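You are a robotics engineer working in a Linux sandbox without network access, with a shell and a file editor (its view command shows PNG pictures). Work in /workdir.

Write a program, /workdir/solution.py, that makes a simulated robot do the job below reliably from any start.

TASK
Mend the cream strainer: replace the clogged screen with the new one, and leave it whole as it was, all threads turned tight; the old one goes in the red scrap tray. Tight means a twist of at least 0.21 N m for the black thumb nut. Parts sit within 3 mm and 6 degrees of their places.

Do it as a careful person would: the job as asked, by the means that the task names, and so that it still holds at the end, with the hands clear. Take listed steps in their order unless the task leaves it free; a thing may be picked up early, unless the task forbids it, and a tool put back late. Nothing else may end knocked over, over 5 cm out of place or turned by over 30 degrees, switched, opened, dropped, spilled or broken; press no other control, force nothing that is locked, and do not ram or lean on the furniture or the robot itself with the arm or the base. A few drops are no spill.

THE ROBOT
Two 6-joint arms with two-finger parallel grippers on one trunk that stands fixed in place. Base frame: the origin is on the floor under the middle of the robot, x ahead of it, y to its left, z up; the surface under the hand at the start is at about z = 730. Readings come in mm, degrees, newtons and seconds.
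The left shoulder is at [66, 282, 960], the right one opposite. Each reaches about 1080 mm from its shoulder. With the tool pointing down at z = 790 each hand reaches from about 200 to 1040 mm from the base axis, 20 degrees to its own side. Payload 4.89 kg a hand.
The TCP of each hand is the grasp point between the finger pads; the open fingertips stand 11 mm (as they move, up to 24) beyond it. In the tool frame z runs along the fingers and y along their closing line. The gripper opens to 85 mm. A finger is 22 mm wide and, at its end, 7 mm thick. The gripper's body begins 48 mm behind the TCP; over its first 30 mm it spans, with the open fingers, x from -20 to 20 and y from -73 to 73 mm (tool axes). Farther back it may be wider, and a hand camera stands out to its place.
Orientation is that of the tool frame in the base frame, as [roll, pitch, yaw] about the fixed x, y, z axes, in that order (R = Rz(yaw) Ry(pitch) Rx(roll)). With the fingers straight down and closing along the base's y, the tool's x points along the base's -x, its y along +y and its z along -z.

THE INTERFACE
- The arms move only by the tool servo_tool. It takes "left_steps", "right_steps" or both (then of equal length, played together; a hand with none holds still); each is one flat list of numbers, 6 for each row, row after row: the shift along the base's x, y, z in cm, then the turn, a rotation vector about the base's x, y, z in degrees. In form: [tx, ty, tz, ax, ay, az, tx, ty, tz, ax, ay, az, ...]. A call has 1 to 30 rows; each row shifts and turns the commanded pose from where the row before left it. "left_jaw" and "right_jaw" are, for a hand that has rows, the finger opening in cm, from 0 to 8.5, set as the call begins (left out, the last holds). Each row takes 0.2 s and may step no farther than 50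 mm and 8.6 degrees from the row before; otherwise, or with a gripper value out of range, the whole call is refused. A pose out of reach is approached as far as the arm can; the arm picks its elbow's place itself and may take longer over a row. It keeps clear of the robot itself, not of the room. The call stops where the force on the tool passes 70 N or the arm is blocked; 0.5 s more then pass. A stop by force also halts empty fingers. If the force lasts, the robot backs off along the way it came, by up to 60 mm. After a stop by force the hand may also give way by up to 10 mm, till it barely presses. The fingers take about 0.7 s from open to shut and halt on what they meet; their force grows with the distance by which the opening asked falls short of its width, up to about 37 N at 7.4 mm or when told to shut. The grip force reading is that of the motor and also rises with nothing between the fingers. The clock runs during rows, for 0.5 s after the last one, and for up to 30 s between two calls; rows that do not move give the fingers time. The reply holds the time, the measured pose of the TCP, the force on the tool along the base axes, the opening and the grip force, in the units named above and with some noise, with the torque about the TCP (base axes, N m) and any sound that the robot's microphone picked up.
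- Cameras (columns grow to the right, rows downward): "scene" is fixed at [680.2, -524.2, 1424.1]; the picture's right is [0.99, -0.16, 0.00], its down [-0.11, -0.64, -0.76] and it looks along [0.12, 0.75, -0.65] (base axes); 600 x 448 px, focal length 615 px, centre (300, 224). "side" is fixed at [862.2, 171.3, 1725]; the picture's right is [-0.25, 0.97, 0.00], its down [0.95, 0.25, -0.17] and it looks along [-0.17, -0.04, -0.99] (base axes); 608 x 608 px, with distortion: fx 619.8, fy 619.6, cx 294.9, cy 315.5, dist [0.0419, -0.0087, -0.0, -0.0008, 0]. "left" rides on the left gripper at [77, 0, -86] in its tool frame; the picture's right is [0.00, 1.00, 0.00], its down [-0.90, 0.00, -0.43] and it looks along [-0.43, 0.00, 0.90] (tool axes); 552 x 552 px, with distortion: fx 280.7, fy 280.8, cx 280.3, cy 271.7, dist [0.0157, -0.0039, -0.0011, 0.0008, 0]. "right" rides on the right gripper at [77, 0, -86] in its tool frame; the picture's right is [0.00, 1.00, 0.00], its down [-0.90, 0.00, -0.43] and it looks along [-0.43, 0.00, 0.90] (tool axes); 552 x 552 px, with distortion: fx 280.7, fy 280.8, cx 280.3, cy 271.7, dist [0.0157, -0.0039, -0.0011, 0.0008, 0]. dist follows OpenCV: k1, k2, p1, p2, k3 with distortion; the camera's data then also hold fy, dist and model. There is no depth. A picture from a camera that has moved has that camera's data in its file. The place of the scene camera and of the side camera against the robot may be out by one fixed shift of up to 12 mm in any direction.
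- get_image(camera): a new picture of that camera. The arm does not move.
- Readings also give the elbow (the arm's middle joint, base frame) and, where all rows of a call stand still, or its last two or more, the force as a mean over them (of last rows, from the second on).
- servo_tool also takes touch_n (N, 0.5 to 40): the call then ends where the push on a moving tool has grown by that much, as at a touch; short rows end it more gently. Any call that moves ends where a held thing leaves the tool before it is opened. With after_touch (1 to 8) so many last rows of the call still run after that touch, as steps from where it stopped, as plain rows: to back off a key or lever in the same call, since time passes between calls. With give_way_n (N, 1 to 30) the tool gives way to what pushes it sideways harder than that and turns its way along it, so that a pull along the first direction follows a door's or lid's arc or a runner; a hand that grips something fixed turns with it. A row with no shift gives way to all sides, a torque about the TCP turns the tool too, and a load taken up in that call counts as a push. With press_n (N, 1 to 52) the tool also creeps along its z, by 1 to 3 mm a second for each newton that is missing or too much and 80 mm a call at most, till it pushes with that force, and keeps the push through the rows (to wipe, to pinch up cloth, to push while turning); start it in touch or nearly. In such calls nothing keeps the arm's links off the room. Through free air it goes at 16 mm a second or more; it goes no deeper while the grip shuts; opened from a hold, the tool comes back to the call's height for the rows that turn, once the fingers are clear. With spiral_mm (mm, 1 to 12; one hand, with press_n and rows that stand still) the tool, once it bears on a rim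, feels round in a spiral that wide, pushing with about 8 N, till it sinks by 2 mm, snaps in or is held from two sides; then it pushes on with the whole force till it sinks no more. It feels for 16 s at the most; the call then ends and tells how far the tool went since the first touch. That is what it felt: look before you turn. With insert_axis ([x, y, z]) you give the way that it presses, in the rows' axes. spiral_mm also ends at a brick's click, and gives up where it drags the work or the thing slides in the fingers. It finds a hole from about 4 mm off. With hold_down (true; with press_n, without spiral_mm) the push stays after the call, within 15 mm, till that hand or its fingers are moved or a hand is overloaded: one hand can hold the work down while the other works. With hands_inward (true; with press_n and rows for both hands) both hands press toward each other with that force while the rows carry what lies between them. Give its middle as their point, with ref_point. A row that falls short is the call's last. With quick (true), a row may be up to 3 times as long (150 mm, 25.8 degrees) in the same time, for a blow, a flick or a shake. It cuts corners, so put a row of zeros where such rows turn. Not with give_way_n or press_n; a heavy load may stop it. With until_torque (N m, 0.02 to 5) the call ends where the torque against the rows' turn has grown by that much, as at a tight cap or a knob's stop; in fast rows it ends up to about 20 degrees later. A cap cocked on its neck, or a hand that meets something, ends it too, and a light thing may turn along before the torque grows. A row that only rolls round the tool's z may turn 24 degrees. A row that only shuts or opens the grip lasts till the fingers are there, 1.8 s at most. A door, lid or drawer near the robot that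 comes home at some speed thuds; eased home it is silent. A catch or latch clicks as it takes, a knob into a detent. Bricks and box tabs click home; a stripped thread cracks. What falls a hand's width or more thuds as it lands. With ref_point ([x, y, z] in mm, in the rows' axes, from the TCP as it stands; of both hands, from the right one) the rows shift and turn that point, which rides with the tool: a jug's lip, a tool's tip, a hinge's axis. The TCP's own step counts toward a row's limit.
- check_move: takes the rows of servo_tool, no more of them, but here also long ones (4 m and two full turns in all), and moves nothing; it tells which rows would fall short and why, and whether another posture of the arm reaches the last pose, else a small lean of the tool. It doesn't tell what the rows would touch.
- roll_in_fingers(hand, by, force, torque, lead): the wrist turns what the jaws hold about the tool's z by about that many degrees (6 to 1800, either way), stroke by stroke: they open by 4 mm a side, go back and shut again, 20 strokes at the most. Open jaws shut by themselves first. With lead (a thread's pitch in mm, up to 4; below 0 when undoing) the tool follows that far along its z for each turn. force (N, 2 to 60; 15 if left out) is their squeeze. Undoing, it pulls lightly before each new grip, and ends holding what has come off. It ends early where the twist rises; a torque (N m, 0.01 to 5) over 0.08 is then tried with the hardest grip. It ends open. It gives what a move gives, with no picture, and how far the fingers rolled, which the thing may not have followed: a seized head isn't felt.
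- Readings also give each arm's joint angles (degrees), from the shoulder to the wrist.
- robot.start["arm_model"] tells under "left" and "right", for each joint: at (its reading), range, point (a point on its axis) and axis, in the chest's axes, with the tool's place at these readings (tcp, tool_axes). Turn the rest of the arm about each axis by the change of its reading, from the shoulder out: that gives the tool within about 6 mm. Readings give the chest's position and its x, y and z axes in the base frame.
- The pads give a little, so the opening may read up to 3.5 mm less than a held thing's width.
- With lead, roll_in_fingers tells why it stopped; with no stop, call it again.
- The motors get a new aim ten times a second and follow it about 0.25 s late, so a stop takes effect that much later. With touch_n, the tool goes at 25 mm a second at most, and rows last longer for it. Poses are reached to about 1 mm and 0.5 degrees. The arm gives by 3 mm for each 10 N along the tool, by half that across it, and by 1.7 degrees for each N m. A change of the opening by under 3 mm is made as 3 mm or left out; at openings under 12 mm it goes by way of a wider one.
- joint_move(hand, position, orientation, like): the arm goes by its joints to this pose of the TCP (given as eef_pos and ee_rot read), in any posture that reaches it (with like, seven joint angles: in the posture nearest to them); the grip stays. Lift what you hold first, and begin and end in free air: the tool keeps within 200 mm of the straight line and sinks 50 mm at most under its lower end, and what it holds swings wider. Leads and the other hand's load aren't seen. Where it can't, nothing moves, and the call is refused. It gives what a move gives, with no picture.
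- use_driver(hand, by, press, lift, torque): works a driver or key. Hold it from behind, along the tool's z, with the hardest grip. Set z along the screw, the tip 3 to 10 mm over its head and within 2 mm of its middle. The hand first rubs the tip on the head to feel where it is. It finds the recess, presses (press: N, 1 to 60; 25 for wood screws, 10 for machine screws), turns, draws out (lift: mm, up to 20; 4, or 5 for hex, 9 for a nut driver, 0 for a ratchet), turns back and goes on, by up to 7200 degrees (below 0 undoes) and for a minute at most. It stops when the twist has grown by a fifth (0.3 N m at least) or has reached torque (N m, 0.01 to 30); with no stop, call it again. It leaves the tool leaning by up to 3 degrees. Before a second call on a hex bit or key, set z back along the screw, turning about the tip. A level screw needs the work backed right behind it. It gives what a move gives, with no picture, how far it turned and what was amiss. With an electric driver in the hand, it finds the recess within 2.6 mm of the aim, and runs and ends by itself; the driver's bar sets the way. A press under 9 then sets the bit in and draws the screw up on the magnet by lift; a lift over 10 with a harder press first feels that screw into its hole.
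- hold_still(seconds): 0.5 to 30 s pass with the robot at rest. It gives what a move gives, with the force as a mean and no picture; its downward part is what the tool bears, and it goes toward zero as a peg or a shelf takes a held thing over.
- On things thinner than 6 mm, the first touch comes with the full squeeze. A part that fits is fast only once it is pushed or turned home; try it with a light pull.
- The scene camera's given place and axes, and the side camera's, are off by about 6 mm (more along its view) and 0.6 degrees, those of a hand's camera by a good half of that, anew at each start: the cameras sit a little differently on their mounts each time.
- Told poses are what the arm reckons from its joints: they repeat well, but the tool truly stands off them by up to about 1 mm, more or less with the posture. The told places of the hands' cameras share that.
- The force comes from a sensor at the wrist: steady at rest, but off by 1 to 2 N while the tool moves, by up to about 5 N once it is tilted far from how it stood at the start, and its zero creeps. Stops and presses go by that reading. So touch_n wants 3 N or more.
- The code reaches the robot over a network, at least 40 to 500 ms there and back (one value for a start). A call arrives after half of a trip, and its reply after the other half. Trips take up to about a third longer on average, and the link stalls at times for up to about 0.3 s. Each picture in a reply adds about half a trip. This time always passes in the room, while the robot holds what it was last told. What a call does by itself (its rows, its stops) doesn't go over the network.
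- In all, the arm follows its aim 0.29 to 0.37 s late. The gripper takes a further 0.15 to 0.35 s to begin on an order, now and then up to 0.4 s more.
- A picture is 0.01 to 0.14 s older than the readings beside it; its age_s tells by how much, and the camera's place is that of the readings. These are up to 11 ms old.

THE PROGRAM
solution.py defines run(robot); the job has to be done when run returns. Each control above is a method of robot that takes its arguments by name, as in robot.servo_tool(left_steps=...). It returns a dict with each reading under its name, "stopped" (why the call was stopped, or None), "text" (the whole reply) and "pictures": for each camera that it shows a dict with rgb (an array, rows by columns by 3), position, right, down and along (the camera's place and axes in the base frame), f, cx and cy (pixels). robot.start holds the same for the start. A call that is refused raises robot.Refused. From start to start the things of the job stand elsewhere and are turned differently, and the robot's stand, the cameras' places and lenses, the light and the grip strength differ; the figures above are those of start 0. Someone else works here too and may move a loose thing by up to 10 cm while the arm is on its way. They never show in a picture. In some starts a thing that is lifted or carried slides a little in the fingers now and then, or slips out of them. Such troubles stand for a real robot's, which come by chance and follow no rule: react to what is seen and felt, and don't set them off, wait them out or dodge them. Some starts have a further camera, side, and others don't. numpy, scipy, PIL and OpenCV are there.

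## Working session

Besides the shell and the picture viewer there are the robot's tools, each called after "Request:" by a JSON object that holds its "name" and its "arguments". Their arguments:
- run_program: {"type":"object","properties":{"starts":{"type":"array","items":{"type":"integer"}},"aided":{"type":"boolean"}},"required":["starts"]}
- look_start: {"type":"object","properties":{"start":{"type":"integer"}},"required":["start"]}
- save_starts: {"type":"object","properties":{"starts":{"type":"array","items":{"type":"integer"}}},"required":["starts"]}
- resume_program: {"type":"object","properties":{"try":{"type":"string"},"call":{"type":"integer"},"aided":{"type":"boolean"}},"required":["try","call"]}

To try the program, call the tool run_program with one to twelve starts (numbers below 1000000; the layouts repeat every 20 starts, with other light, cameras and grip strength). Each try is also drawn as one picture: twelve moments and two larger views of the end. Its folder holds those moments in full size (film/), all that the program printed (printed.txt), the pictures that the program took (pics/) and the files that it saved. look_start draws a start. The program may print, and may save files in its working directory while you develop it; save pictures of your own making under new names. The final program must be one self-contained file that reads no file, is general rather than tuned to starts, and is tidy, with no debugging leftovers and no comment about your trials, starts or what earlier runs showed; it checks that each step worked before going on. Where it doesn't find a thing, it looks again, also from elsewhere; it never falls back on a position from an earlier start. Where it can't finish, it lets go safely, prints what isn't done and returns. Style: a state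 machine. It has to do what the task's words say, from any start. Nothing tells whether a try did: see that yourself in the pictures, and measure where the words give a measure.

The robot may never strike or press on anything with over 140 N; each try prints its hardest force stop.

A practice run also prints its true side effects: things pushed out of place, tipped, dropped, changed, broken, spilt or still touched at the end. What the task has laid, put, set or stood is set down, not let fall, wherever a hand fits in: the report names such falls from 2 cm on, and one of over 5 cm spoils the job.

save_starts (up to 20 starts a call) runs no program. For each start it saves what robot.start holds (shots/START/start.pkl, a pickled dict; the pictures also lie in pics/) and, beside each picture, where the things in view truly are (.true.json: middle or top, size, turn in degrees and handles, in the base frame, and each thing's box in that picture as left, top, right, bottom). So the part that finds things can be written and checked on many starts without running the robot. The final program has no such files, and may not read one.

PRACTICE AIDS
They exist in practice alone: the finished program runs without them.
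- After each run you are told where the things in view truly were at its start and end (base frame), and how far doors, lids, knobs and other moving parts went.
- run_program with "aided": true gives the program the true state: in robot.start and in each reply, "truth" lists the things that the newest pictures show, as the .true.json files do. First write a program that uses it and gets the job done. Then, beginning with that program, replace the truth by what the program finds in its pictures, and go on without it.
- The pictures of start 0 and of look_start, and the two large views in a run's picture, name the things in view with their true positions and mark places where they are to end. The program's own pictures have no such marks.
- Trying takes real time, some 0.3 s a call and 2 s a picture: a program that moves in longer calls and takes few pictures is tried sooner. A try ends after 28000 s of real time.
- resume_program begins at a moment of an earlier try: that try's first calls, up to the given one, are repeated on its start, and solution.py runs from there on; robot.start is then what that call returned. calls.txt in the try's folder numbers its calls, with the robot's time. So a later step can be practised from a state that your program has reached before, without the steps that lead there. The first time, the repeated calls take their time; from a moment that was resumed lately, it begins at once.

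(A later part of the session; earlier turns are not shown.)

View /workdir/tmp/sc0.png

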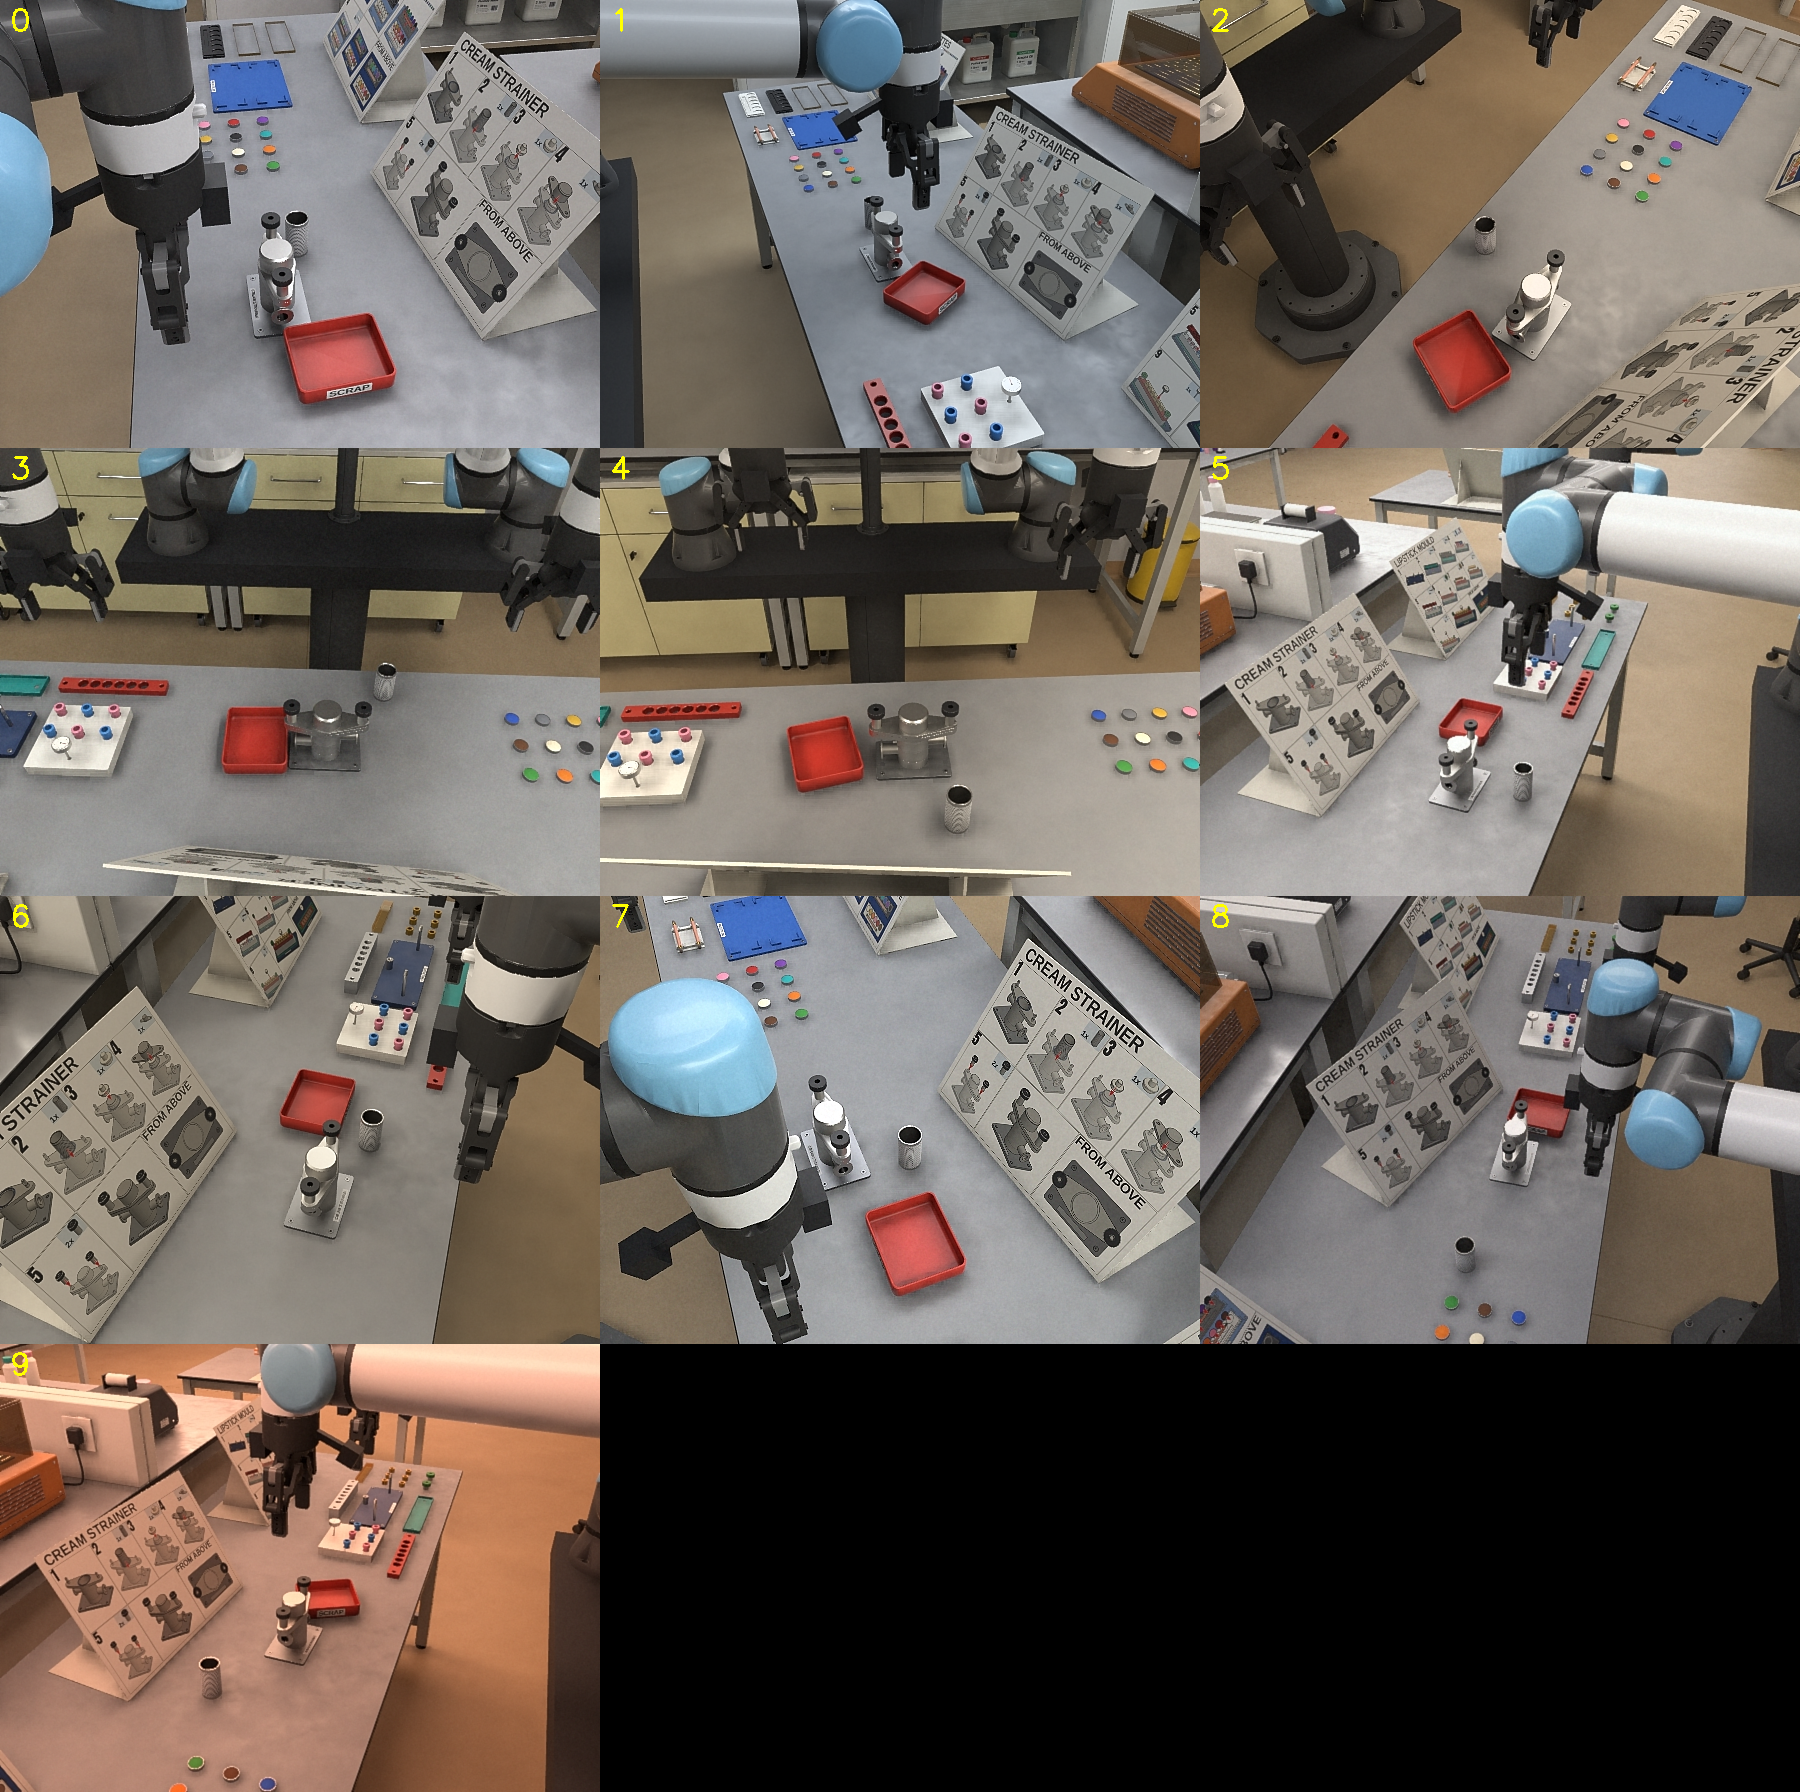

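View /workdir/tmp/sc10.png

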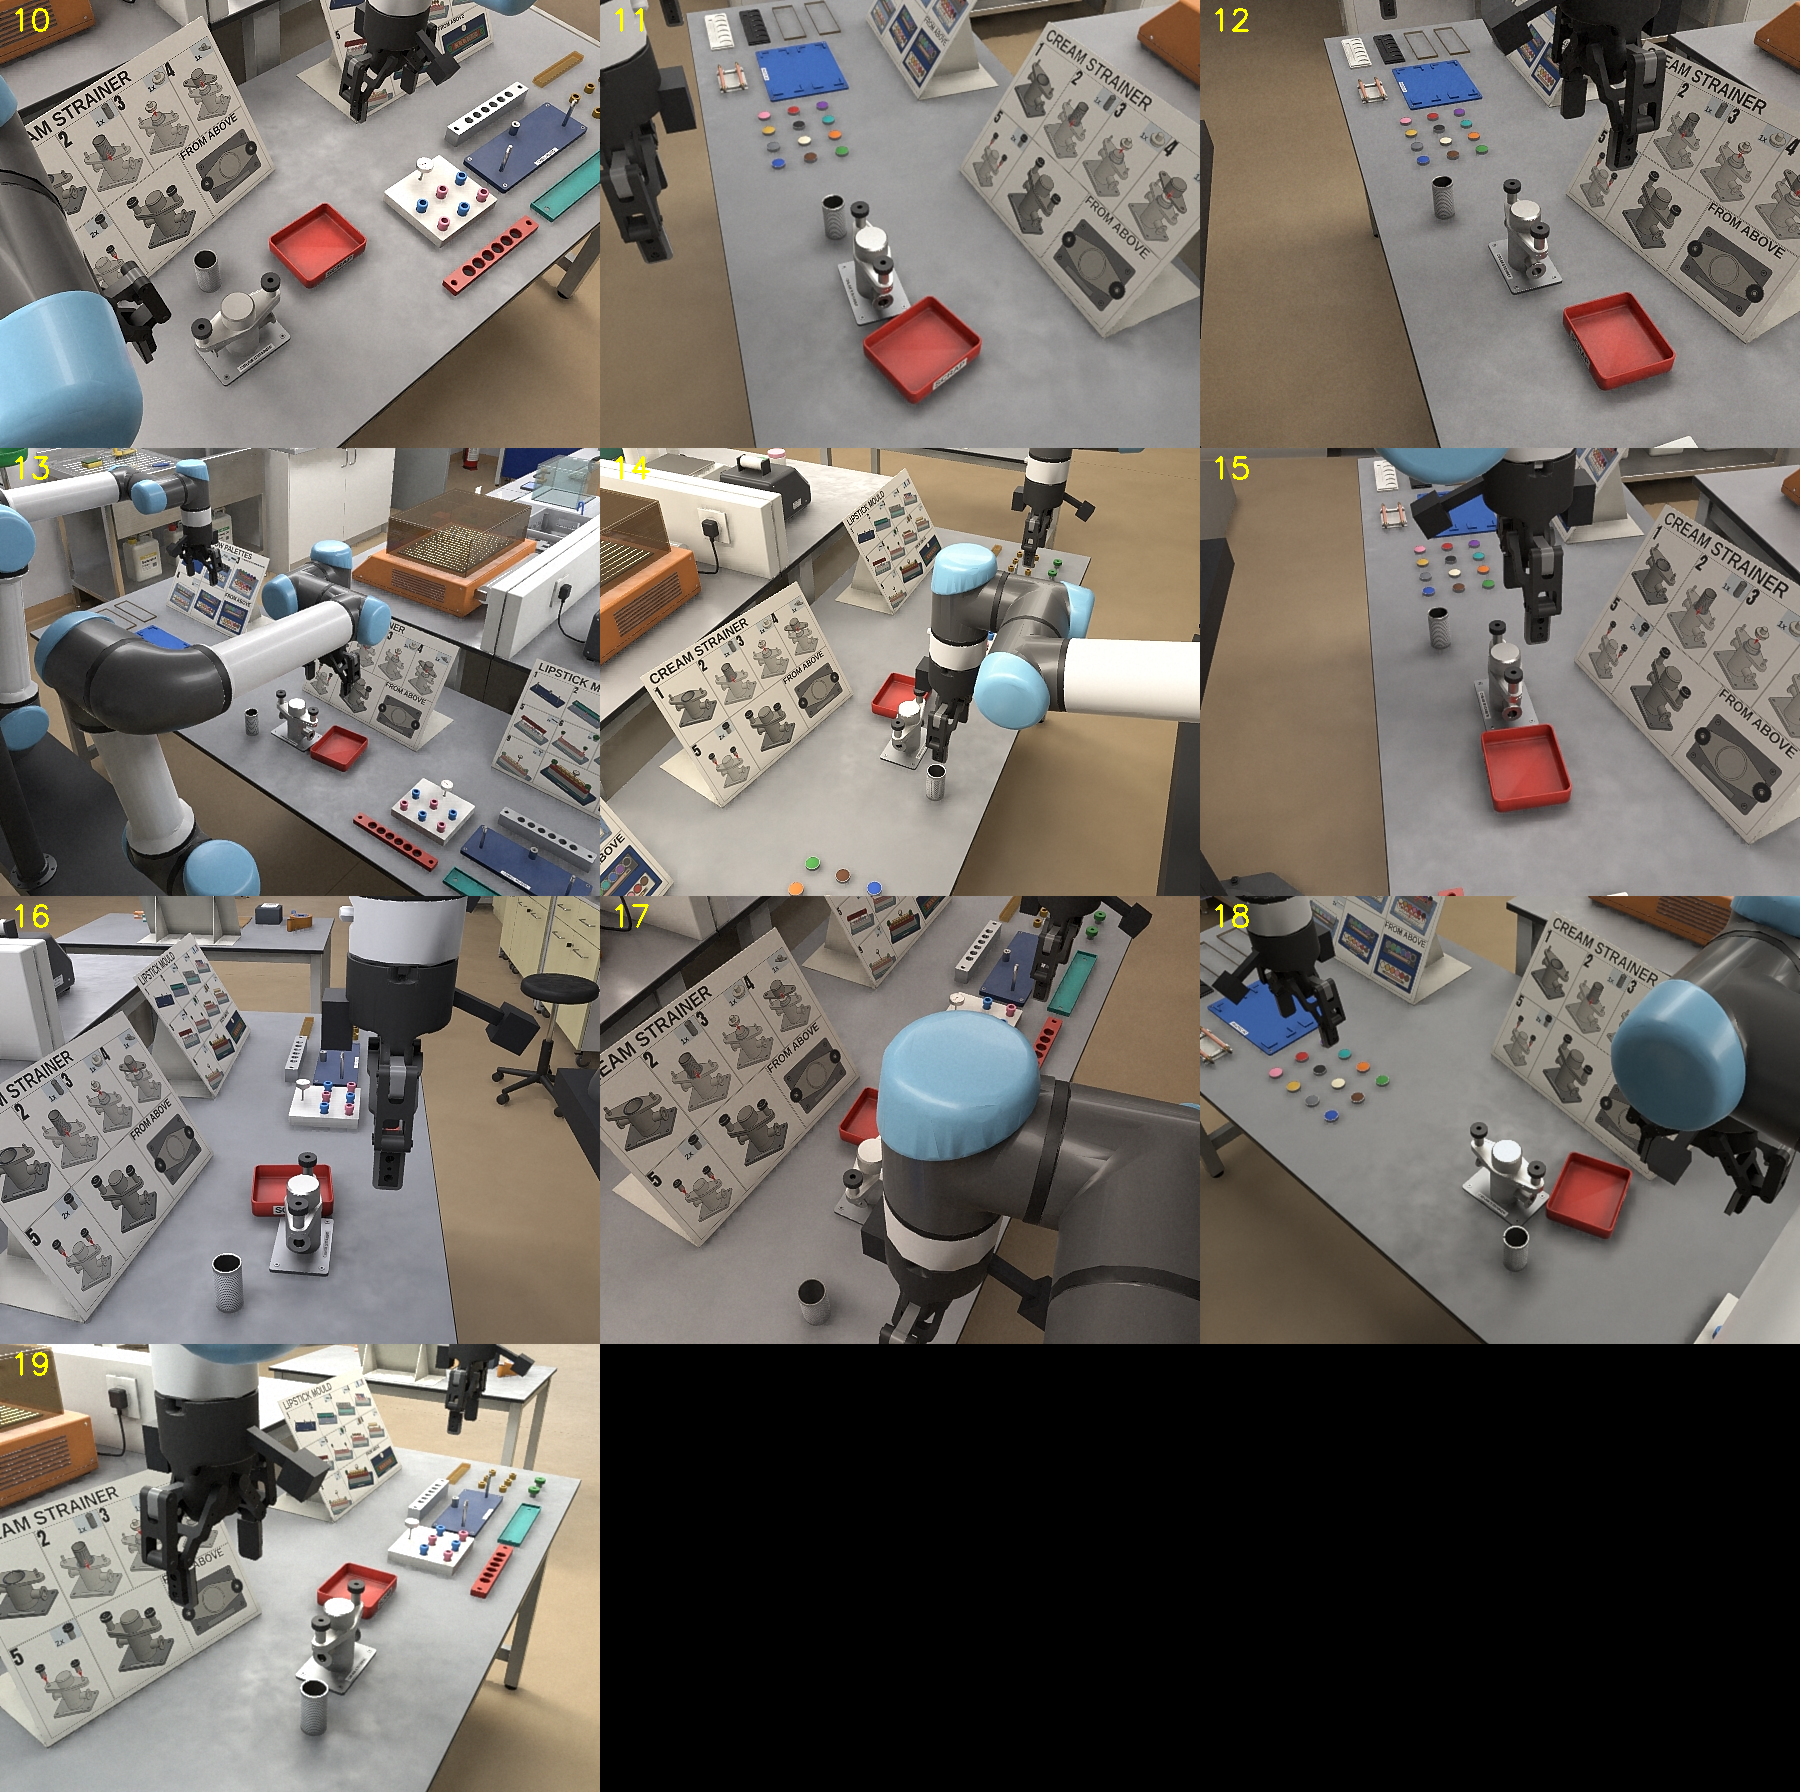

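```bash
cd /workdir; python3 -c "
import json,glob
for i in range(20):
    seen={}
    for f in glob.glob(f'shots/{i}/pics/*.true.json'):
        for t in json.load(open(f))['things']:
            seen[(t['name'],tuple(t.get('centre',t.get('top'))))]=t
    print('--',i)
    for k,t in sorted(seen.items()):
        if any(w in t['name'] for w in ['screen','strainer','thumb','scrap tray']):
            print('   ',t['name'],t['centre'],t['size'],t['yaw'],t['foot_top_z'])
    print('    others:',sorted(set(k[0] for k in seen if not any(w in k[0] for w in ['screen','strainer','thumb','scrap']))))
"
```

```text
-- 0
    black thumb nut [750.0, 47.0, 832.0] [28.0, 28.0, 36.0] -90.0 [814.0, 850.0]
    black thumb nut [750.0, 163.0, 832.0] [28.0, 28.0, 36.0] -90.0 [814.0, 850.0]
    new screen [797.0, 216.0, 765.0] [37.0, 37.0, 70.0] -70.0 [730.0, 800.0]
    red scrap tray [815.0, -17.0, 745.0] [130.0, 110.0, 30.0] 4.0 [730.0, 760.0]
    strainer cover [750.0, 105.0, 825.0] [142.0, 54.0, 34.0] -90.0 [808.0, 842.0]
    others: ['blue eye shadow', 'blue mould sleeve', 'brown eye shadow', 'dial thermometer', 'filling plate', 'pink mould sleeve', 'sleeve rack']
-- 1
    black thumb nut [650.0, -53.0, 832.0] [28.0, 28.0, 36.0] -90.0 [814.0, 850.0]
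    black thumb nut [650.0, 63.0, 832.0] [28.0, 28.0, 36.0] -90.0 [814.0, 850.0]
    new screen [665.0, 143.0, 765.0] [37.0, 37.0, 70.0] 26.0 [730.0, 800.0]
    red scrap tray [680.0, -131.0, 745.0] [130.0, 110.0, 30.0] 31.0 [730.0, 760.0]
    strainer cover [650.0, 5.0, 825.0] [142.0, 54.0, 34.0] -90.0 [808.0, 842.0]
    others: ['blue eye shadow', 'blue mould sleeve', 'dial thermometer', 'filling plate', 'pink mould sleeve', 'sleeve rack']
-- 2
    black thumb nut [750.0, -103.0, 832.0] [28.0, 28.0, 36.0] -90.0 [814.0, 850.0]
    black thumb nut [750.0, 13.0, 832.0] [28.0, 28.0, 36.0] -90.0 [814.0, 850.0]
    new screen [600.0, 32.0, 765.0] [37.0, 37.0, 70.0] 19.0 [730.0, 800.0]
    red scrap tray [698.0, -173.0, 745.0] [130.0, 110.0, 30.0] -24.0 [730.0, 760.0]
    strainer cover [750.0, -45.0, 825.0] [142.0, 54.0, 34.0] -90.0 [808.0, 842.0]
    others: ['black eye shadow', 'blue eye shadow', 'brown eye shadow', 'cream eye shadow', 'gold eye shadow', 'green eye shadow', 'grey eye shadow', 'orange eye shadow', 'pink eye shadow', 'pink mould sleeve']
-- 3
    black thumb nut [650.0, -103.0, 832.0] [28.0, 28.0, 36.0] -90.0 [814.0, 850.0]
    black thumb nut [650.0, 13.0, 832.0] [28.0, 28.0, 36.0] -90.0 [814.0, 850.0]
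    new screen [510.0, 68.0, 765.0] [37.0, 37.0, 70.0] -96.0 [730.0, 800.0]
    strainer cover [650.0, -45.0, 825.0] [142.0, 54.0, 34.0] -90.0 [808.0, 842.0]
    others: ['blue eye shadow', 'blue mould sleeve', 'brown eye shadow', 'dial thermometer', 'green eye shadow', 'pink mould sleeve', 'sleeve rack']
-- 4
    black thumb nut [700.0, -3.0, 832.0] [28.0, 28.0, 36.0] -90.0 [814.0, 850.0]
    black thumb nut [700.0, 113.0, 832.0] [28.0, 28.0, 36.0] -90.0 [814.0, 850.0]
    new screen [832.0, 112.0, 765.0] [37.0, 37.0, 70.0] 110.0 [730.0, 800.0]
    red scrap tray [689.0, -93.0, 745.0] [130.0, 110.0, 30.0] 13.0 [730.0, 760.0]
    strainer cover [700.0, 55.0, 825.0] [142.0, 54.0, 34.0] -90.0 [808.0, 842.0]
    others: ['black eye shadow', 'blue eye shadow', 'blue mould sleeve', 'brown eye shadow', 'cream eye shadow', 'filling plate', 'green eye shadow', 'grey eye shadow', 'orange eye shadow', 'pink mould sleeve']
-- 5
    black thumb nut [700.0, -3.0, 832.0] [28.0, 28.0, 36.0] -90.0 [814.0, 850.0]
    black thumb nut [700.0, 113.0, 832.0] [28.0, 28.0, 36.0] -90.0 [814.0, 850.0]
    new screen [577.0, 33.0, 765.0] [37.0, 37.0, 70.0] 26.0 [730.0, 800.0]
    strainer cover [700.0, 55.0, 825.0] [142.0, 54.0, 34.0] -90.0 [808.0, 842.0]
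    others: ['blue mould sleeve', 'dial thermometer', 'filling plate', 'pink mould sleeve']
-- 6
    black thumb nut [700.0, -3.0, 832.0] [28.0, 28.0, 36.0] -90.0 [814.0, 850.0]
    black thumb nut [700.0, 113.0, 832.0] [28.0, 28.0, 36.0] -90.0 [814.0, 850.0]
    new screen [651.0, -87.0, 765.0] [37.0, 37.0, 70.0] 119.0 [730.0, 800.0]
    red scrap tray [760.0, -145.0, 745.0] [130.0, 110.0, 30.0] -90.0 [730.0, 760.0]
    strainer cover [700.0, 55.0, 825.0] [142.0, 54.0, 34.0] -90.0 [808.0, 842.0]
    others: ['blue eye shadow', 'blue mould sleeve', 'dial thermometer', 'filling plate', 'pink mould sleeve', 'sleeve rack']
-- 7
    black thumb nut [700.0, -53.0, 832.0] [28.0, 28.0, 36.0] -90.0 [814.0, 850.0]
    black thumb nut [700.0, 63.0, 832.0] [28.0, 28.0, 36.0] -90.0 [814.0, 850.0]
    new screen [810.0, -49.0, 765.0] [37.0, 37.0, 70.0] 131.0 [730.0, 800.0]
    red scrap tray [760.0, -195.0, 745.0] [130.0, 110.0, 30.0] -90.0 [730.0, 760.0]
    strainer cover [700.0, 5.0, 825.0] [142.0, 54.0, 34.0] -90.0 [808.0, 842.0]
    others: ['blue eye shadow', 'blue mould sleeve', 'dial thermometer', 'filling plate', 'pink mould sleeve', 'sleeve rack']
-- 8
    black thumb nut [700.0, -103.0, 832.0] [28.0, 28.0, 36.0] -90.0 [814.0, 850.0]
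    black thumb nut [700.0, 13.0, 832.0] [28.0, 28.0, 36.0] -90.0 [814.0, 850.0]
    new screen [735.0, 221.0, 765.0] [37.0, 37.0, 70.0] -48.0 [730.0, 800.0]
    red scrap tray [672.0, -188.0, 745.0] [130.0, 110.0, 30.0] 177.0 [730.0, 760.0]
    strainer cover [700.0, -45.0, 825.0] [142.0, 54.0, 34.0] -90.0 [808.0, 842.0]
    others: ['blue eye shadow', 'blue mould sleeve', 'brown eye shadow', 'cream eye shadow', 'filling plate', 'gold eye shadow', 'green eye shadow', 'grey eye shadow', 'pink mould sleeve']
-- 9
    black thumb nut [650.0, -53.0, 832.0] [28.0, 28.0, 36.0] -90.0 [814.0, 850.0]
    black thumb nut [650.0, 63.0, 832.0] [28.0, 28.0, 36.0] -90.0 [814.0, 850.0]
    new screen [741.0, 193.0, 765.0] [37.0, 37.0, 70.0] -169.0 [730.0, 800.0]
    red scrap tray [630.0, -151.0, 745.0] [130.0, 110.0, 30.0] -153.0 [730.0, 760.0]
    strainer cover [650.0, 5.0, 825.0] [142.0, 54.0, 34.0] -90.0 [808.0, 842.0]
    others: ['blue eye shadow', 'blue mould sleeve', 'brown eye shadow', 'dial thermometer', 'filling plate', 'pink mould sleeve', 'sleeve rack']
-- 10
    black thumb nut [650.0, -53.0, 832.0] [28.0, 28.0, 36.0] -90.0 [814.0, 850.0]
    black thumb nut [650.0, 63.0, 832.0] [28.0, 28.0, 36.0] -90.0 [814.0, 850.0]
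    cream strainer leaflet [953.0, -29.0, 863.0] [420.0, 193.0, 265.0] -79.0 [730.0, 995.0]
    new screen [769.0, -17.0, 765.0] [37.0, 37.0, 70.0] -140.0 [730.0, 800.0]
    red scrap tray [710.0, -195.0, 745.0] [130.0, 110.0, 30.0] -90.0 [730.0, 760.0]
    strainer cover [650.0, 5.0, 825.0] [142.0, 54.0, 34.0] -90.0 [808.0, 842.0]
    others: ['blue mould sleeve', 'dial thermometer', 'filling plate', 'pink mould sleeve', 'sleeve rack']
-- 11
    black thumb nut [750.0, -103.0, 832.0] [28.0, 28.0, 36.0] -90.0 [814.0, 850.0]
    black thumb nut [750.0, 13.0, 832.0] [28.0, 28.0, 36.0] -90.0 [814.0, 850.0]
    new screen [725.0, 92.0, 765.0] [37.0, 37.0, 70.0] 136.0 [730.0, 800.0]
    red scrap tray [781.0, -178.0, 745.0] [130.0, 110.0, 30.0] 22.0 [730.0, 760.0]
    strainer cover [750.0, -45.0, 825.0] [142.0, 54.0, 34.0] -90.0 [808.0, 842.0]
    others: ['blue eye shadow', 'brown eye shadow', 'cream eye shadow', 'gold eye shadow', 'green eye shadow', 'grey eye shadow', 'pink mould sleeve']
-- 12
    black thumb nut [650.0, -53.0, 832.0] [28.0, 28.0, 36.0] -90.0 [814.0, 850.0]
    black thumb nut [650.0, 63.0, 832.0] [28.0, 28.0, 36.0] -90.0 [814.0, 850.0]
    new screen [563.0, 176.0, 765.0] [37.0, 37.0, 70.0] -166.0 [730.0, 800.0]
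    red scrap tray [710.0, -195.0, 745.0] [130.0, 110.0, 30.0] -90.0 [730.0, 760.0]
    strainer cover [650.0, 5.0, 825.0] [142.0, 54.0, 34.0] -90.0 [808.0, 842.0]
    others: ['blue eye shadow', 'blue mould sleeve', 'brown eye shadow', 'cream eye shadow', 'dial thermometer', 'green eye shadow', 'grey eye shadow', 'pink mould sleeve']
-- 13
    black thumb nut [650.0, -103.0, 832.0] [28.0, 28.0, 36.0] -90.0 [814.0, 850.0]
    black thumb nut [650.0, 13.0, 832.0] [28.0, 28.0, 36.0] -90.0 [814.0, 850.0]
    new screen [578.0, 58.0, 765.0] [37.0, 37.0, 70.0] -134.0 [730.0, 800.0]
    strainer cover [650.0, -45.0, 825.0] [142.0, 54.0, 34.0] -90.0 [808.0, 842.0]
    others: ['black eye shadow', 'blue eye shadow', 'blue mould sleeve', 'brown eye shadow', 'cream eye shadow', 'filling plate', 'green eye shadow', 'grey eye shadow', 'orange eye shadow', 'pink mould sleeve']
-- 14
    black thumb nut [700.0, -3.0, 832.0] [28.0, 28.0, 36.0] -90.0 [814.0, 850.0]
    black thumb nut [700.0, 113.0, 832.0] [28.0, 28.0, 36.0] -90.0 [814.0, 850.0]
    new screen [597.0, 159.0, 765.0] [37.0, 37.0, 70.0] -135.0 [730.0, 800.0]
    strainer cover [700.0, 55.0, 825.0] [142.0, 54.0, 34.0] -90.0 [808.0, 842.0]
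    others: ['black eye shadow', 'blue eye shadow', 'brown eye shadow', 'cream eye shadow', 'filling plate', 'gold eye shadow', 'green eye shadow', 'grey eye shadow', 'orange eye shadow', 'pink eye shadow', 'pink mould sleeve']
-- 15
    black thumb nut [650.0, -53.0, 832.0] [28.0, 28.0, 36.0] -90.0 [814.0, 850.0]
    black thumb nut [650.0, 63.0, 832.0] [28.0, 28.0, 36.0] -90.0 [814.0, 850.0]
    new screen [567.0, 186.0, 765.0] [37.0, 37.0, 70.0] 72.0 [730.0, 800.0]
    red scrap tray [647.0, -141.0, 745.0] [130.0, 110.0, 30.0] -92.0 [730.0, 760.0]
    strainer cover [650.0, 5.0, 825.0] [142.0, 54.0, 34.0] -90.0 [808.0, 842.0]
    others: ['blue eye shadow', 'blue mould sleeve', 'brown eye shadow', 'cream eye shadow', 'dial thermometer', 'gold eye shadow', 'green eye shadow', 'grey eye shadow', 'orange eye shadow', 'pink mould sleeve']
-- 16
    black thumb nut [650.0, -53.0, 832.0] [28.0, 28.0, 36.0] -90.0 [814.0, 850.0]
    black thumb nut [650.0, 63.0, 832.0] [28.0, 28.0, 36.0] -90.0 [814.0, 850.0]
    new screen [734.0, 131.0, 765.0] [37.0, 37.0, 70.0] 25.0 [730.0, 800.0]
    red scrap tray [681.0, -114.0, 745.0] [130.0, 110.0, 30.0] -173.0 [730.0, 760.0]
    strainer cover [650.0, 5.0, 825.0] [142.0, 54.0, 34.0] -90.0 [808.0, 842.0]
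    others: ['black eye shadow', 'blue eye shadow', 'blue mould sleeve', 'brown eye shadow', 'cream eye shadow', 'gold eye shadow', 'green eye shadow', 'grey eye shadow', 'orange eye shadow', 'pink mould sleeve']
-- 17
    black thumb nut [700.0, 47.0, 832.0] [28.0, 28.0, 36.0] -90.0 [814.0, 850.0]
    black thumb nut [700.0, 163.0, 832.0] [28.0, 28.0, 36.0] -90.0 [814.0, 850.0]
    new screen [679.0, 314.0, 765.0] [37.0, 37.0, 70.0] 88.0 [730.0, 800.0]
    red scrap tray [745.0, -18.0, 745.0] [130.0, 110.0, 30.0] 2.0 [730.0, 760.0]
    strainer cover [700.0, 105.0, 825.0] [142.0, 54.0, 34.0] -90.0 [808.0, 842.0]
    others: ['blue eye shadow', 'blue mould sleeve', 'brown eye shadow', 'cream eye shadow', 'filling plate', 'gold eye shadow', 'grey eye shadow', 'pink mould sleeve']
-- 18
    black thumb nut [650.0, -53.0, 832.0] [28.0, 28.0, 36.0] -90.0 [814.0, 850.0]
    black thumb nut [650.0, 63.0, 832.0] [28.0, 28.0, 36.0] -90.0 [814.0, 850.0]
    new screen [564.0, -88.0, 765.0] [37.0, 37.0, 70.0] 41.0 [730.0, 800.0]
    strainer cover [650.0, 5.0, 825.0] [142.0, 54.0, 34.0] -90.0 [808.0, 842.0]
    others: ['blue eye shadow', 'blue mould sleeve', 'brown eye shadow', 'cream eye shadow', 'dial thermometer', 'filling plate', 'green eye shadow', 'grey eye shadow', 'pink mould sleeve']
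-- 19
    black thumb nut [700.0, -3.0, 832.0] [28.0, 28.0, 36.0] -90.0 [814.0, 850.0]
    black thumb nut [700.0, 113.0, 832.0] [28.0, 28.0, 36.0] -90.0 [814.0, 850.0]
    new screen [666.0, 193.0, 765.0] [37.0, 37.0, 70.0] -49.0 [730.0, 800.0]
    strainer cover [700.0, 55.0, 825.0] [142.0, 54.0, 34.0] -90.0 [808.0, 842.0]
    others: ['blue eye shadow', 'blue mould sleeve', 'brown eye shadow', 'dial thermometer', 'filling plate', 'pink mould sleeve', 'sleeve rack']
```

```bash
cd /workdir; cat > lib0.py <<'EOF'
import numpy as np, cv2, math
from scipy.spatial.transform import Rotation as Rot
def Rof(rpy): return Rot.from_euler('xyz', rpy, degrees=True)
DOWN = Rof([180,0,180])
def down(yaw=0, pitch=0, roll=0):
    return Rot.from_euler('z',yaw,degrees=True)*Rot.from_euler('y',pitch,degrees=True)*Rot.from_euler('x',roll,degrees=True)*DOWN
class B:
    def __init__(s, robot):
        s.r=robot; s.last=robot.start
    def pos(s,h): return np.array(s.last[h+'_eef_pos'],float)
    def rot(s,h): return Rof(s.last[h+'_ee_rot'])
    def show(s,h,tag=''):
        l=s.last
        print(tag,h,'t',l['t'],l[h+'_eef_pos'],l[h+'_ee_rot'],'F',l[h+'_force'],'M',l[h+'_moment'],'open',l[h+'_opening'],l[h+'_finger_force'],'j7',l[h+'_joint angles'][-1],'stop',l['stopped'])
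    def move(s,h,p=None,R=None,jaw=None,step=40,still=0,**kw):
        p0=s.pos(h); R0=s.rot(h)
        p=p0 if p is None else np.array(p,float); R=R0 if R is None else R
        d=p-p0; rv=(R*R0.inv()).as_rotvec(degrees=True)
        n=max(1,math.ceil(np.linalg.norm(d)/step),math.ceil(np.linalg.norm(rv)/8))
        rows=[list(d/n/10)+list(rv/n)]*n+[[0]*6]*still
        while rows:
            a={h+'_steps':[float(x) for r in rows[:30] for x in r]}; rows=rows[30:]
            if jaw is not None: a[h+'_jaw']=jaw/10
            s.last=s.r.servo_tool(**a,**kw)
            if s.last['stopped']: break
        s.show(h,'move')
        return s.last
    def pic(s,c,name=None):
        r=s.r.get_image(camera=c)
        p=r['pictures'][c]
        if name:
            import pickle; pickle.dump((p,s.last),open(name+'.pkl','wb'))
        return p
EOF
cat > solution.py <<'EOF'
EOF
cat lib0.py > solution.py; cat >> solution.py <<'EOF'
def run(robot):
    b=B(robot)
    print([k for k in dir(robot) if not k.startswith('_')])
    S=np.array([650,5,0.])
    h='left'
    r=b.move(h,S+[0,0,1000],down())
    print(r['text']); print(r.keys(), r['pictures'].keys())
    b.pic(h)
    b.move(h,S+[130,30,980],down(0,-30)); b.pic(h)
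    b.move(h,S+[160,90,940],down(0,-35)); b.pic(h)
    b.move(h,S+[150,-110,940],down(0,-35)); b.pic(h)
    b.move(h,S+[200,-110,1010],down(0,-35)); b.pic(h)
    b.move(h,S+[0,0,1000],down())
    b.move(h,S+[0,0,890],down()); b.pic(h)
    b.move(h,S+[-70,0,890],down(0,-35))
    b.move(h,S+[-70,0,820],down(0,-45)); r=robot.get_image(camera=h); print(r.keys(), r['text'])
EOF
```

```text
(no output)
```

Request:
{"name": "run_program", "arguments": {"starts": [12], "aided": true}}

```text
start 12: the program ran to its end; ended at 16 s after 16 calls; force stops 0; side effects: none; picture: runs/002_start12/film.png
truly, at the start (base frame, mm): new screen middle [563.0, 176.0, 765.0], turned -166.0 degrees; strainer cover middle [650.0, 5.0, 825.0], turned -90.0 degrees; black thumb nut middle [650.0, 63.0, 832.0], turned -90.0 degrees; black thumb nut middle [650.0, -53.0, 832.0], turned -90.0 degrees; scrap top [710.0, -195.0, 734.0], turned -90.0 degrees; blue eye shadow middle [565.0, 354.0, 734.0], turned -90.0 degrees; pink mould sleeve middle [600.0, -380.0, 752.0], turned -90.0 degrees; blue mould sleeve middle [650.0, -380.0, 752.0], turned -90.0 degrees; dial thermometer middle [699.0, -431.0, 763.0], turned -90.0 degrees; brown eye shadow middle [627.0, 354.0, 734.0], turned -90.0 degrees; red scrap tray middle [710.0, -195.0, 745.0], turned -90.0 degrees; grey eye shadow middle [565.0, 411.0, 734.0], turned -90.0 degrees; blue mould sleeve middle [600.0, -430.0, 752.0], turned -90.0 degrees; pink mould sleeve middle [650.0, -430.0, 752.0], turned -90.0 degrees; cream eye shadow middle [627.0, 411.0, 734.0], turned -90.0 degrees; green eye shadow middle [689.0, 354.0, 734.0], turned -90.0 degrees
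truly, at the end (base frame, mm): new screen middle [563.0, 176.0, 765.0], turned -166.0 degrees; strainer cover middle [650.0, 5.0, 825.0], turned -90.0 degrees; black thumb nut middle [650.0, 63.0, 832.0], turned -90.0 degrees; black thumb nut middle [650.0, -53.0, 832.0], turned -90.0 degrees; scrap top [710.0, -195.0, 734.0], turned -90.0 degrees; red scrap tray middle [710.0, -195.0, 745.0], turned -90.0 degrees; cream strainer leaflet middle [928.0, -28.0, 863.0], turned -77.0 degrees; blue eye shadow middle [565.0, 354.0, 734.0], turned -90.0 degrees; brown eye shadow middle [627.0, 354.0, 734.0], turned -90.0 degrees; green eye shadow middle [689.0, 354.0, 734.0], turned -90.0 degrees; pink mould sleeve middle [600.0, -380.0, 752.0], turned -90.0 degrees; blue mould sleeve middle [650.0, -380.0, 752.0], turned -90.0 degrees; dial thermometer middle [699.0, -431.0, 763.0], turned -90.0 degrees; blue mould sleeve middle [600.0, -430.0, 752.0], turned -90.0 degrees; pink mould sleeve middle [650.0, -430.0, 752.0], turned -90.0 degrees; grey eye shadow middle [565.0, 411.0, 734.0], turned -90.0 degrees
['Refused', 'start']
move left t 2.4 [649.7, 4.2, 999.7] [179.9, -0.1, 180.0] F [-0.2, 0.3, 0.2] M [-0.06, -0.04, 0.0] open 85.2 0.1 j7 24.4 stop None
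t: 2.4
left_eef_pos: [649.7, 4.2, 999.7]
left_ee_rot: [179.9, -0.1, 180.0]
left_force: [-0.2, 0.3, 0.2]
left_moment: [-0.06, -0.04, 0.0]
left_opening: 85.2
left_finger_force: 0.1
left_joint angles: [24.5, 32.0, 0.0, 69.5, 101.4, 90.1, 24.4]
left_elbow: [262.0, 320.0, 1320.0]
right_eef_pos: [611.2, -251.7, 1121.4]
right_ee_rot: [180.0, 0.0, 179.9]
right_force: [0.2, -0.2, 0.4]
right_moment: [0.01, 0.0, 0.0]
right_opening: 85.2
right_finger_force: 0.0
right_joint angles: [3.6, 9.4, 0.0, 83.0, 92.3, 90.0, 3.7]
right_elbow: [128.0, -408.8, 1378.9]
left joints allow a turn about the tool's z of: [200.0, -150.0]
chest position: [0.1, 0.0, 960.1]
chest axes: [[1.0, -0.0001, -0.0001], [0.0001, 1.0, 0.0001], [0.0001, -0.0001, 1.0]]
dict_keys(['stopped', 'text', 't', 'left_eef_pos', 'left_ee_rot', 'left_force', 'left_moment', 'left_opening', 'left_finger_force', 'left_joint angles', 'left_elbow', 'right_eef_pos', 'right_ee_rot', 'right_force', 'right_moment', 'right_opening', 'right_finger_force', 'right_joint angles', 'right_elbow', "left joints allow a turn about the tool's z of", 'chest position', 'chest axes', 'truth', 'pictures']) dict_keys([])
move left t 4.2 [780.0, 35.6, 980.8] [-179.9, 29.9, 179.9] F [1.1, -0.3, 0.6] M [0.05, 0.17, -0.01] open 85.2 0.0 j7 19.0 stop None
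move left t 5.5 [809.7, 95.4, 939.8] [-179.7, 35.0, 179.9] F [2.5, -1.2, 1.1] M [0.18, 0.35, 0.07] open 85.2 0.0 j7 13.8 stop None
move left t 7.7 [800.9, -105.2, 939.8] [179.6, 35.2, -179.8] F [1.7, -1.1, 1.1] M [0.16, 0.28, 0.07] open 85.2 0.1 j7 26.9 stop None
move left t 9.3 [849.5, -105.0, 1009.2] [-179.8, 34.9, -180.0] F [2.3, -1.0, 1.3] M [0.15, 0.35, 0.04] open 85.2 0.1 j7 25.0 stop None
move left t 11.7 [650.3, 4.9, 1001.2] [-180.0, 0.1, 179.9] F [0.3, -0.4, -0.1] M [0.09, 0.06, 0.0] open 85.2 0.1 j7 24.4 stop None
move left t 13.0 [649.9, 4.8, 889.8] [179.9, -0.1, -180.0] F [-0.1, 0.5, 0.5] M [-0.08, -0.02, 0.01] open 85.2 0.0 j7 24.4 stop None
move left t 15.0 [580.2, 5.3, 890.3] [-179.9, 34.9, -179.7] F [2.6, -0.5, 1.1] M [0.1, 0.38, 0.02] open 85.2 0.0 j7 28.8 stop None
move left t 16.2 [580.3, 4.6, 820.1] [-179.8, 45.0, 180.0] F [1.5, -1.2, 1.7] M [0.16, 0.3, 0.09] open 85.2 0.0 j7 26.8 stop None
dict_keys(['stopped', 'text', 'taken', 'truth', 'pictures']) taken
```

```bash
cd /workdir; ls runs/002_start12 runs/002_start12/pics; cat runs/002_start12/calls.txt | cut -c1-200 | head -20; cat > mont.py <<'EOF'
import sys,cv2,numpy as np
# mont.py out cols scale [crop x0,y0,x1,y1 | -] files...
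out,cols,sc,crop=sys.argv[1],int(sys.argv[2]),float(sys.argv[3]),sys.argv[4]
ims=[]
for f in sys.argv[5:]:
    im=cv2.imread(f)
    if crop!='-':
        x0,y0,x1,y1=map(int,crop.split(',')); im=im[y0:y1,x0:x1]
    im=cv2.resize(im,None,fx=sc,fy=sc,interpolation=cv2.INTER_CUBIC if sc>1 else cv2.INTER_AREA)
    if ims and im.shape!=ims[0].shape: im=cv2.resize(im,ims[0].shape[1::-1])
    p=f.split('/'); cv2.putText(im,(p[1][:14]+' ' if len(p)>2 else '')+p[-1][:-4],(3,12),0,0.4,(0,255,255),1)
    ims.append(im)
while len(ims)%cols: ims.append(np.zeros_like(ims[0]))
cv2.imwrite(out,np.vstack([np.hstack(ims[i:i+cols]) for i in range(0,len(ims),cols)]))
EOF
python3 mont.py tmp/a.png 3 1 - $(ls runs/002_start12/pics/*left.png | tail -n 7 | sed -n '2,7p')
```

```text
runs/002_start12:
calls.txt
film
film.png
pics
printed.txt
solution.py

runs/002_start12/pics:
000_left.json
000_left.png
000_right.json
000_right.png
000_scene.json
000_scene.png
000_side.json
000_side.png
002_left.json
002_left.png
004_left.json
004_left.png
007_left.json
007_left.png
009_left.json
009_left.png
011_left.json
011_left.png
015_left.json
015_left.png
018_left.json
018_left.png
1 2.4 s servo_tool
2 2.5 s get_image
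3 4.2 s servo_tool
4 4.3 s get_image
5 5.5 s servo_tool
6 5.6 s get_image
7 7.7 s servo_tool
8 7.9 s get_image
9 9.3 s servo_tool
10 9.4 s get_image
11 11.7 s servo_tool
12 13.0 s servo_tool
13 13.1 s get_image
14 15.0 s servo_tool
15 16.2 s servo_tool
16 16.3 s get_image
```

View /workdir/tmp/a.png

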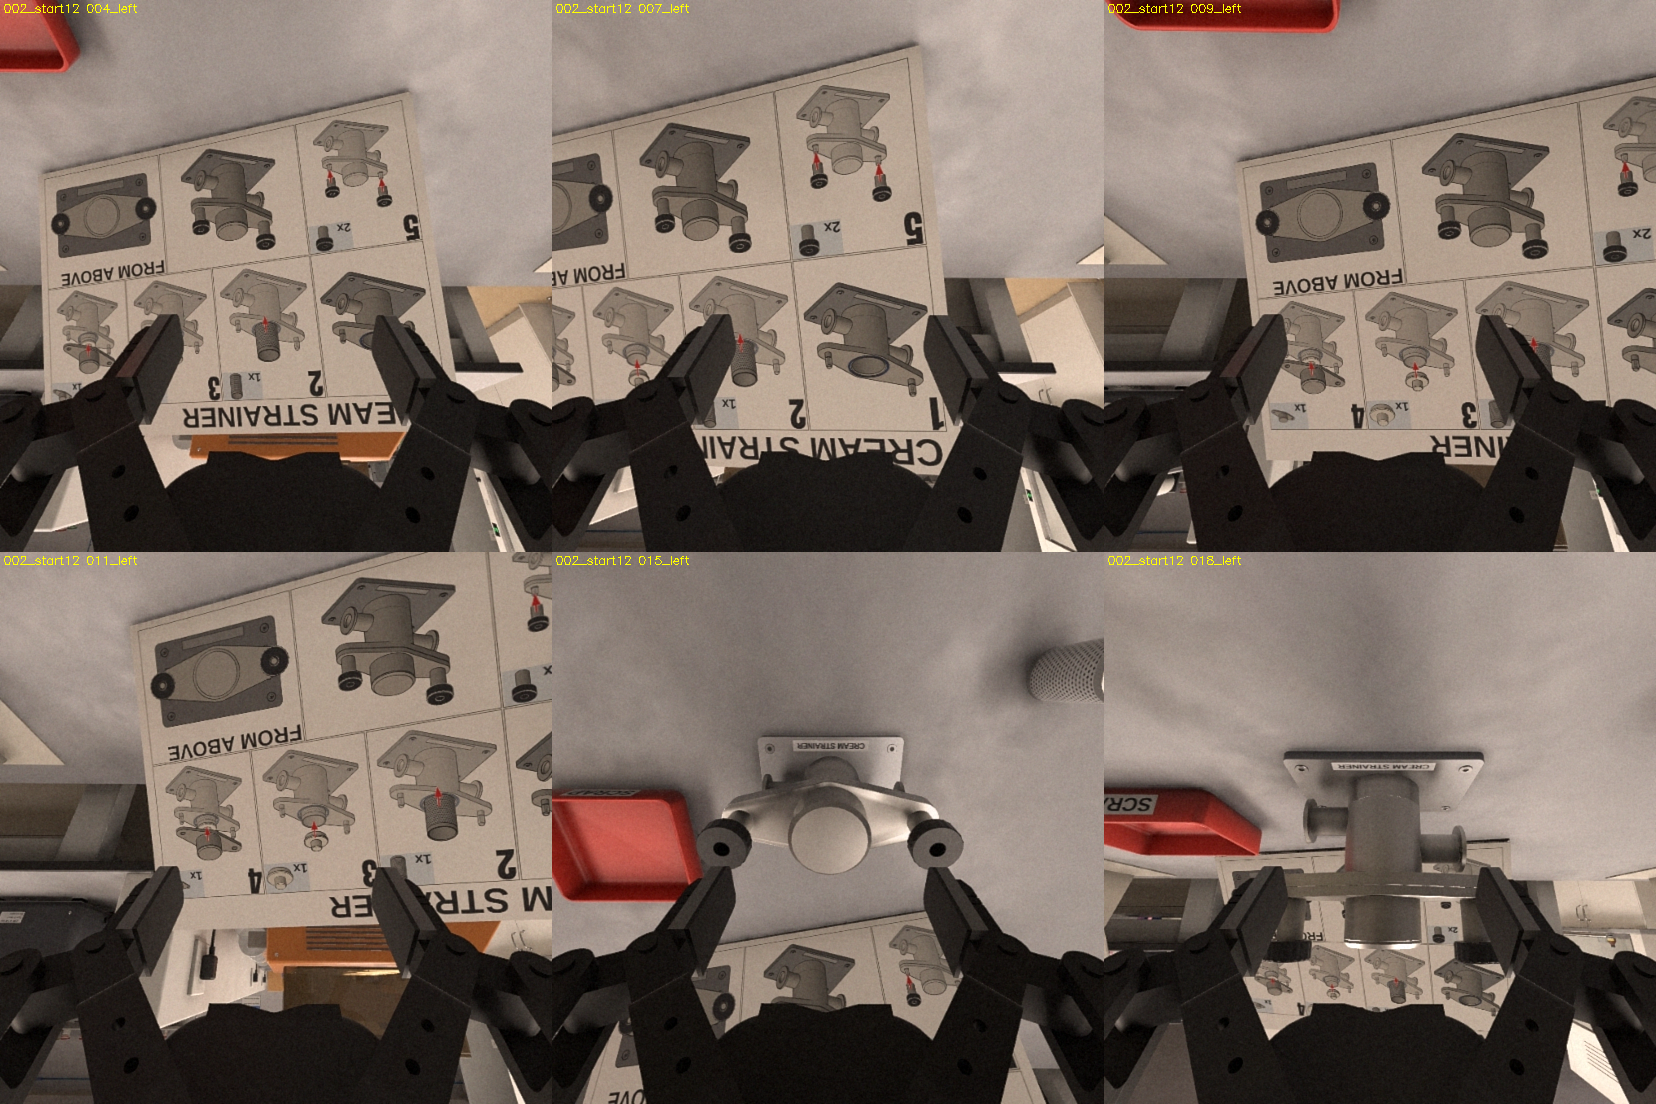

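```bash
cd /workdir; python3 -c "
import cv2,numpy as np
a=cv2.imread('runs/002_start12/pics/011_left.png')[170:350,40:400][::-1,::-1]
b=cv2.imread('runs/002_start12/pics/007_left.png')[260:440,30:390][::-1,::-1]
im=np.vstack([a,b]); im=cv2.resize(im,None,fx=3.2,fy=3.2,interpolation=cv2.INTER_CUBIC)
im=np.clip(im*1.4,0,255).astype('uint8')
cv2.imwrite('tmp/a.png',im)"
```

```text
(no output)
```

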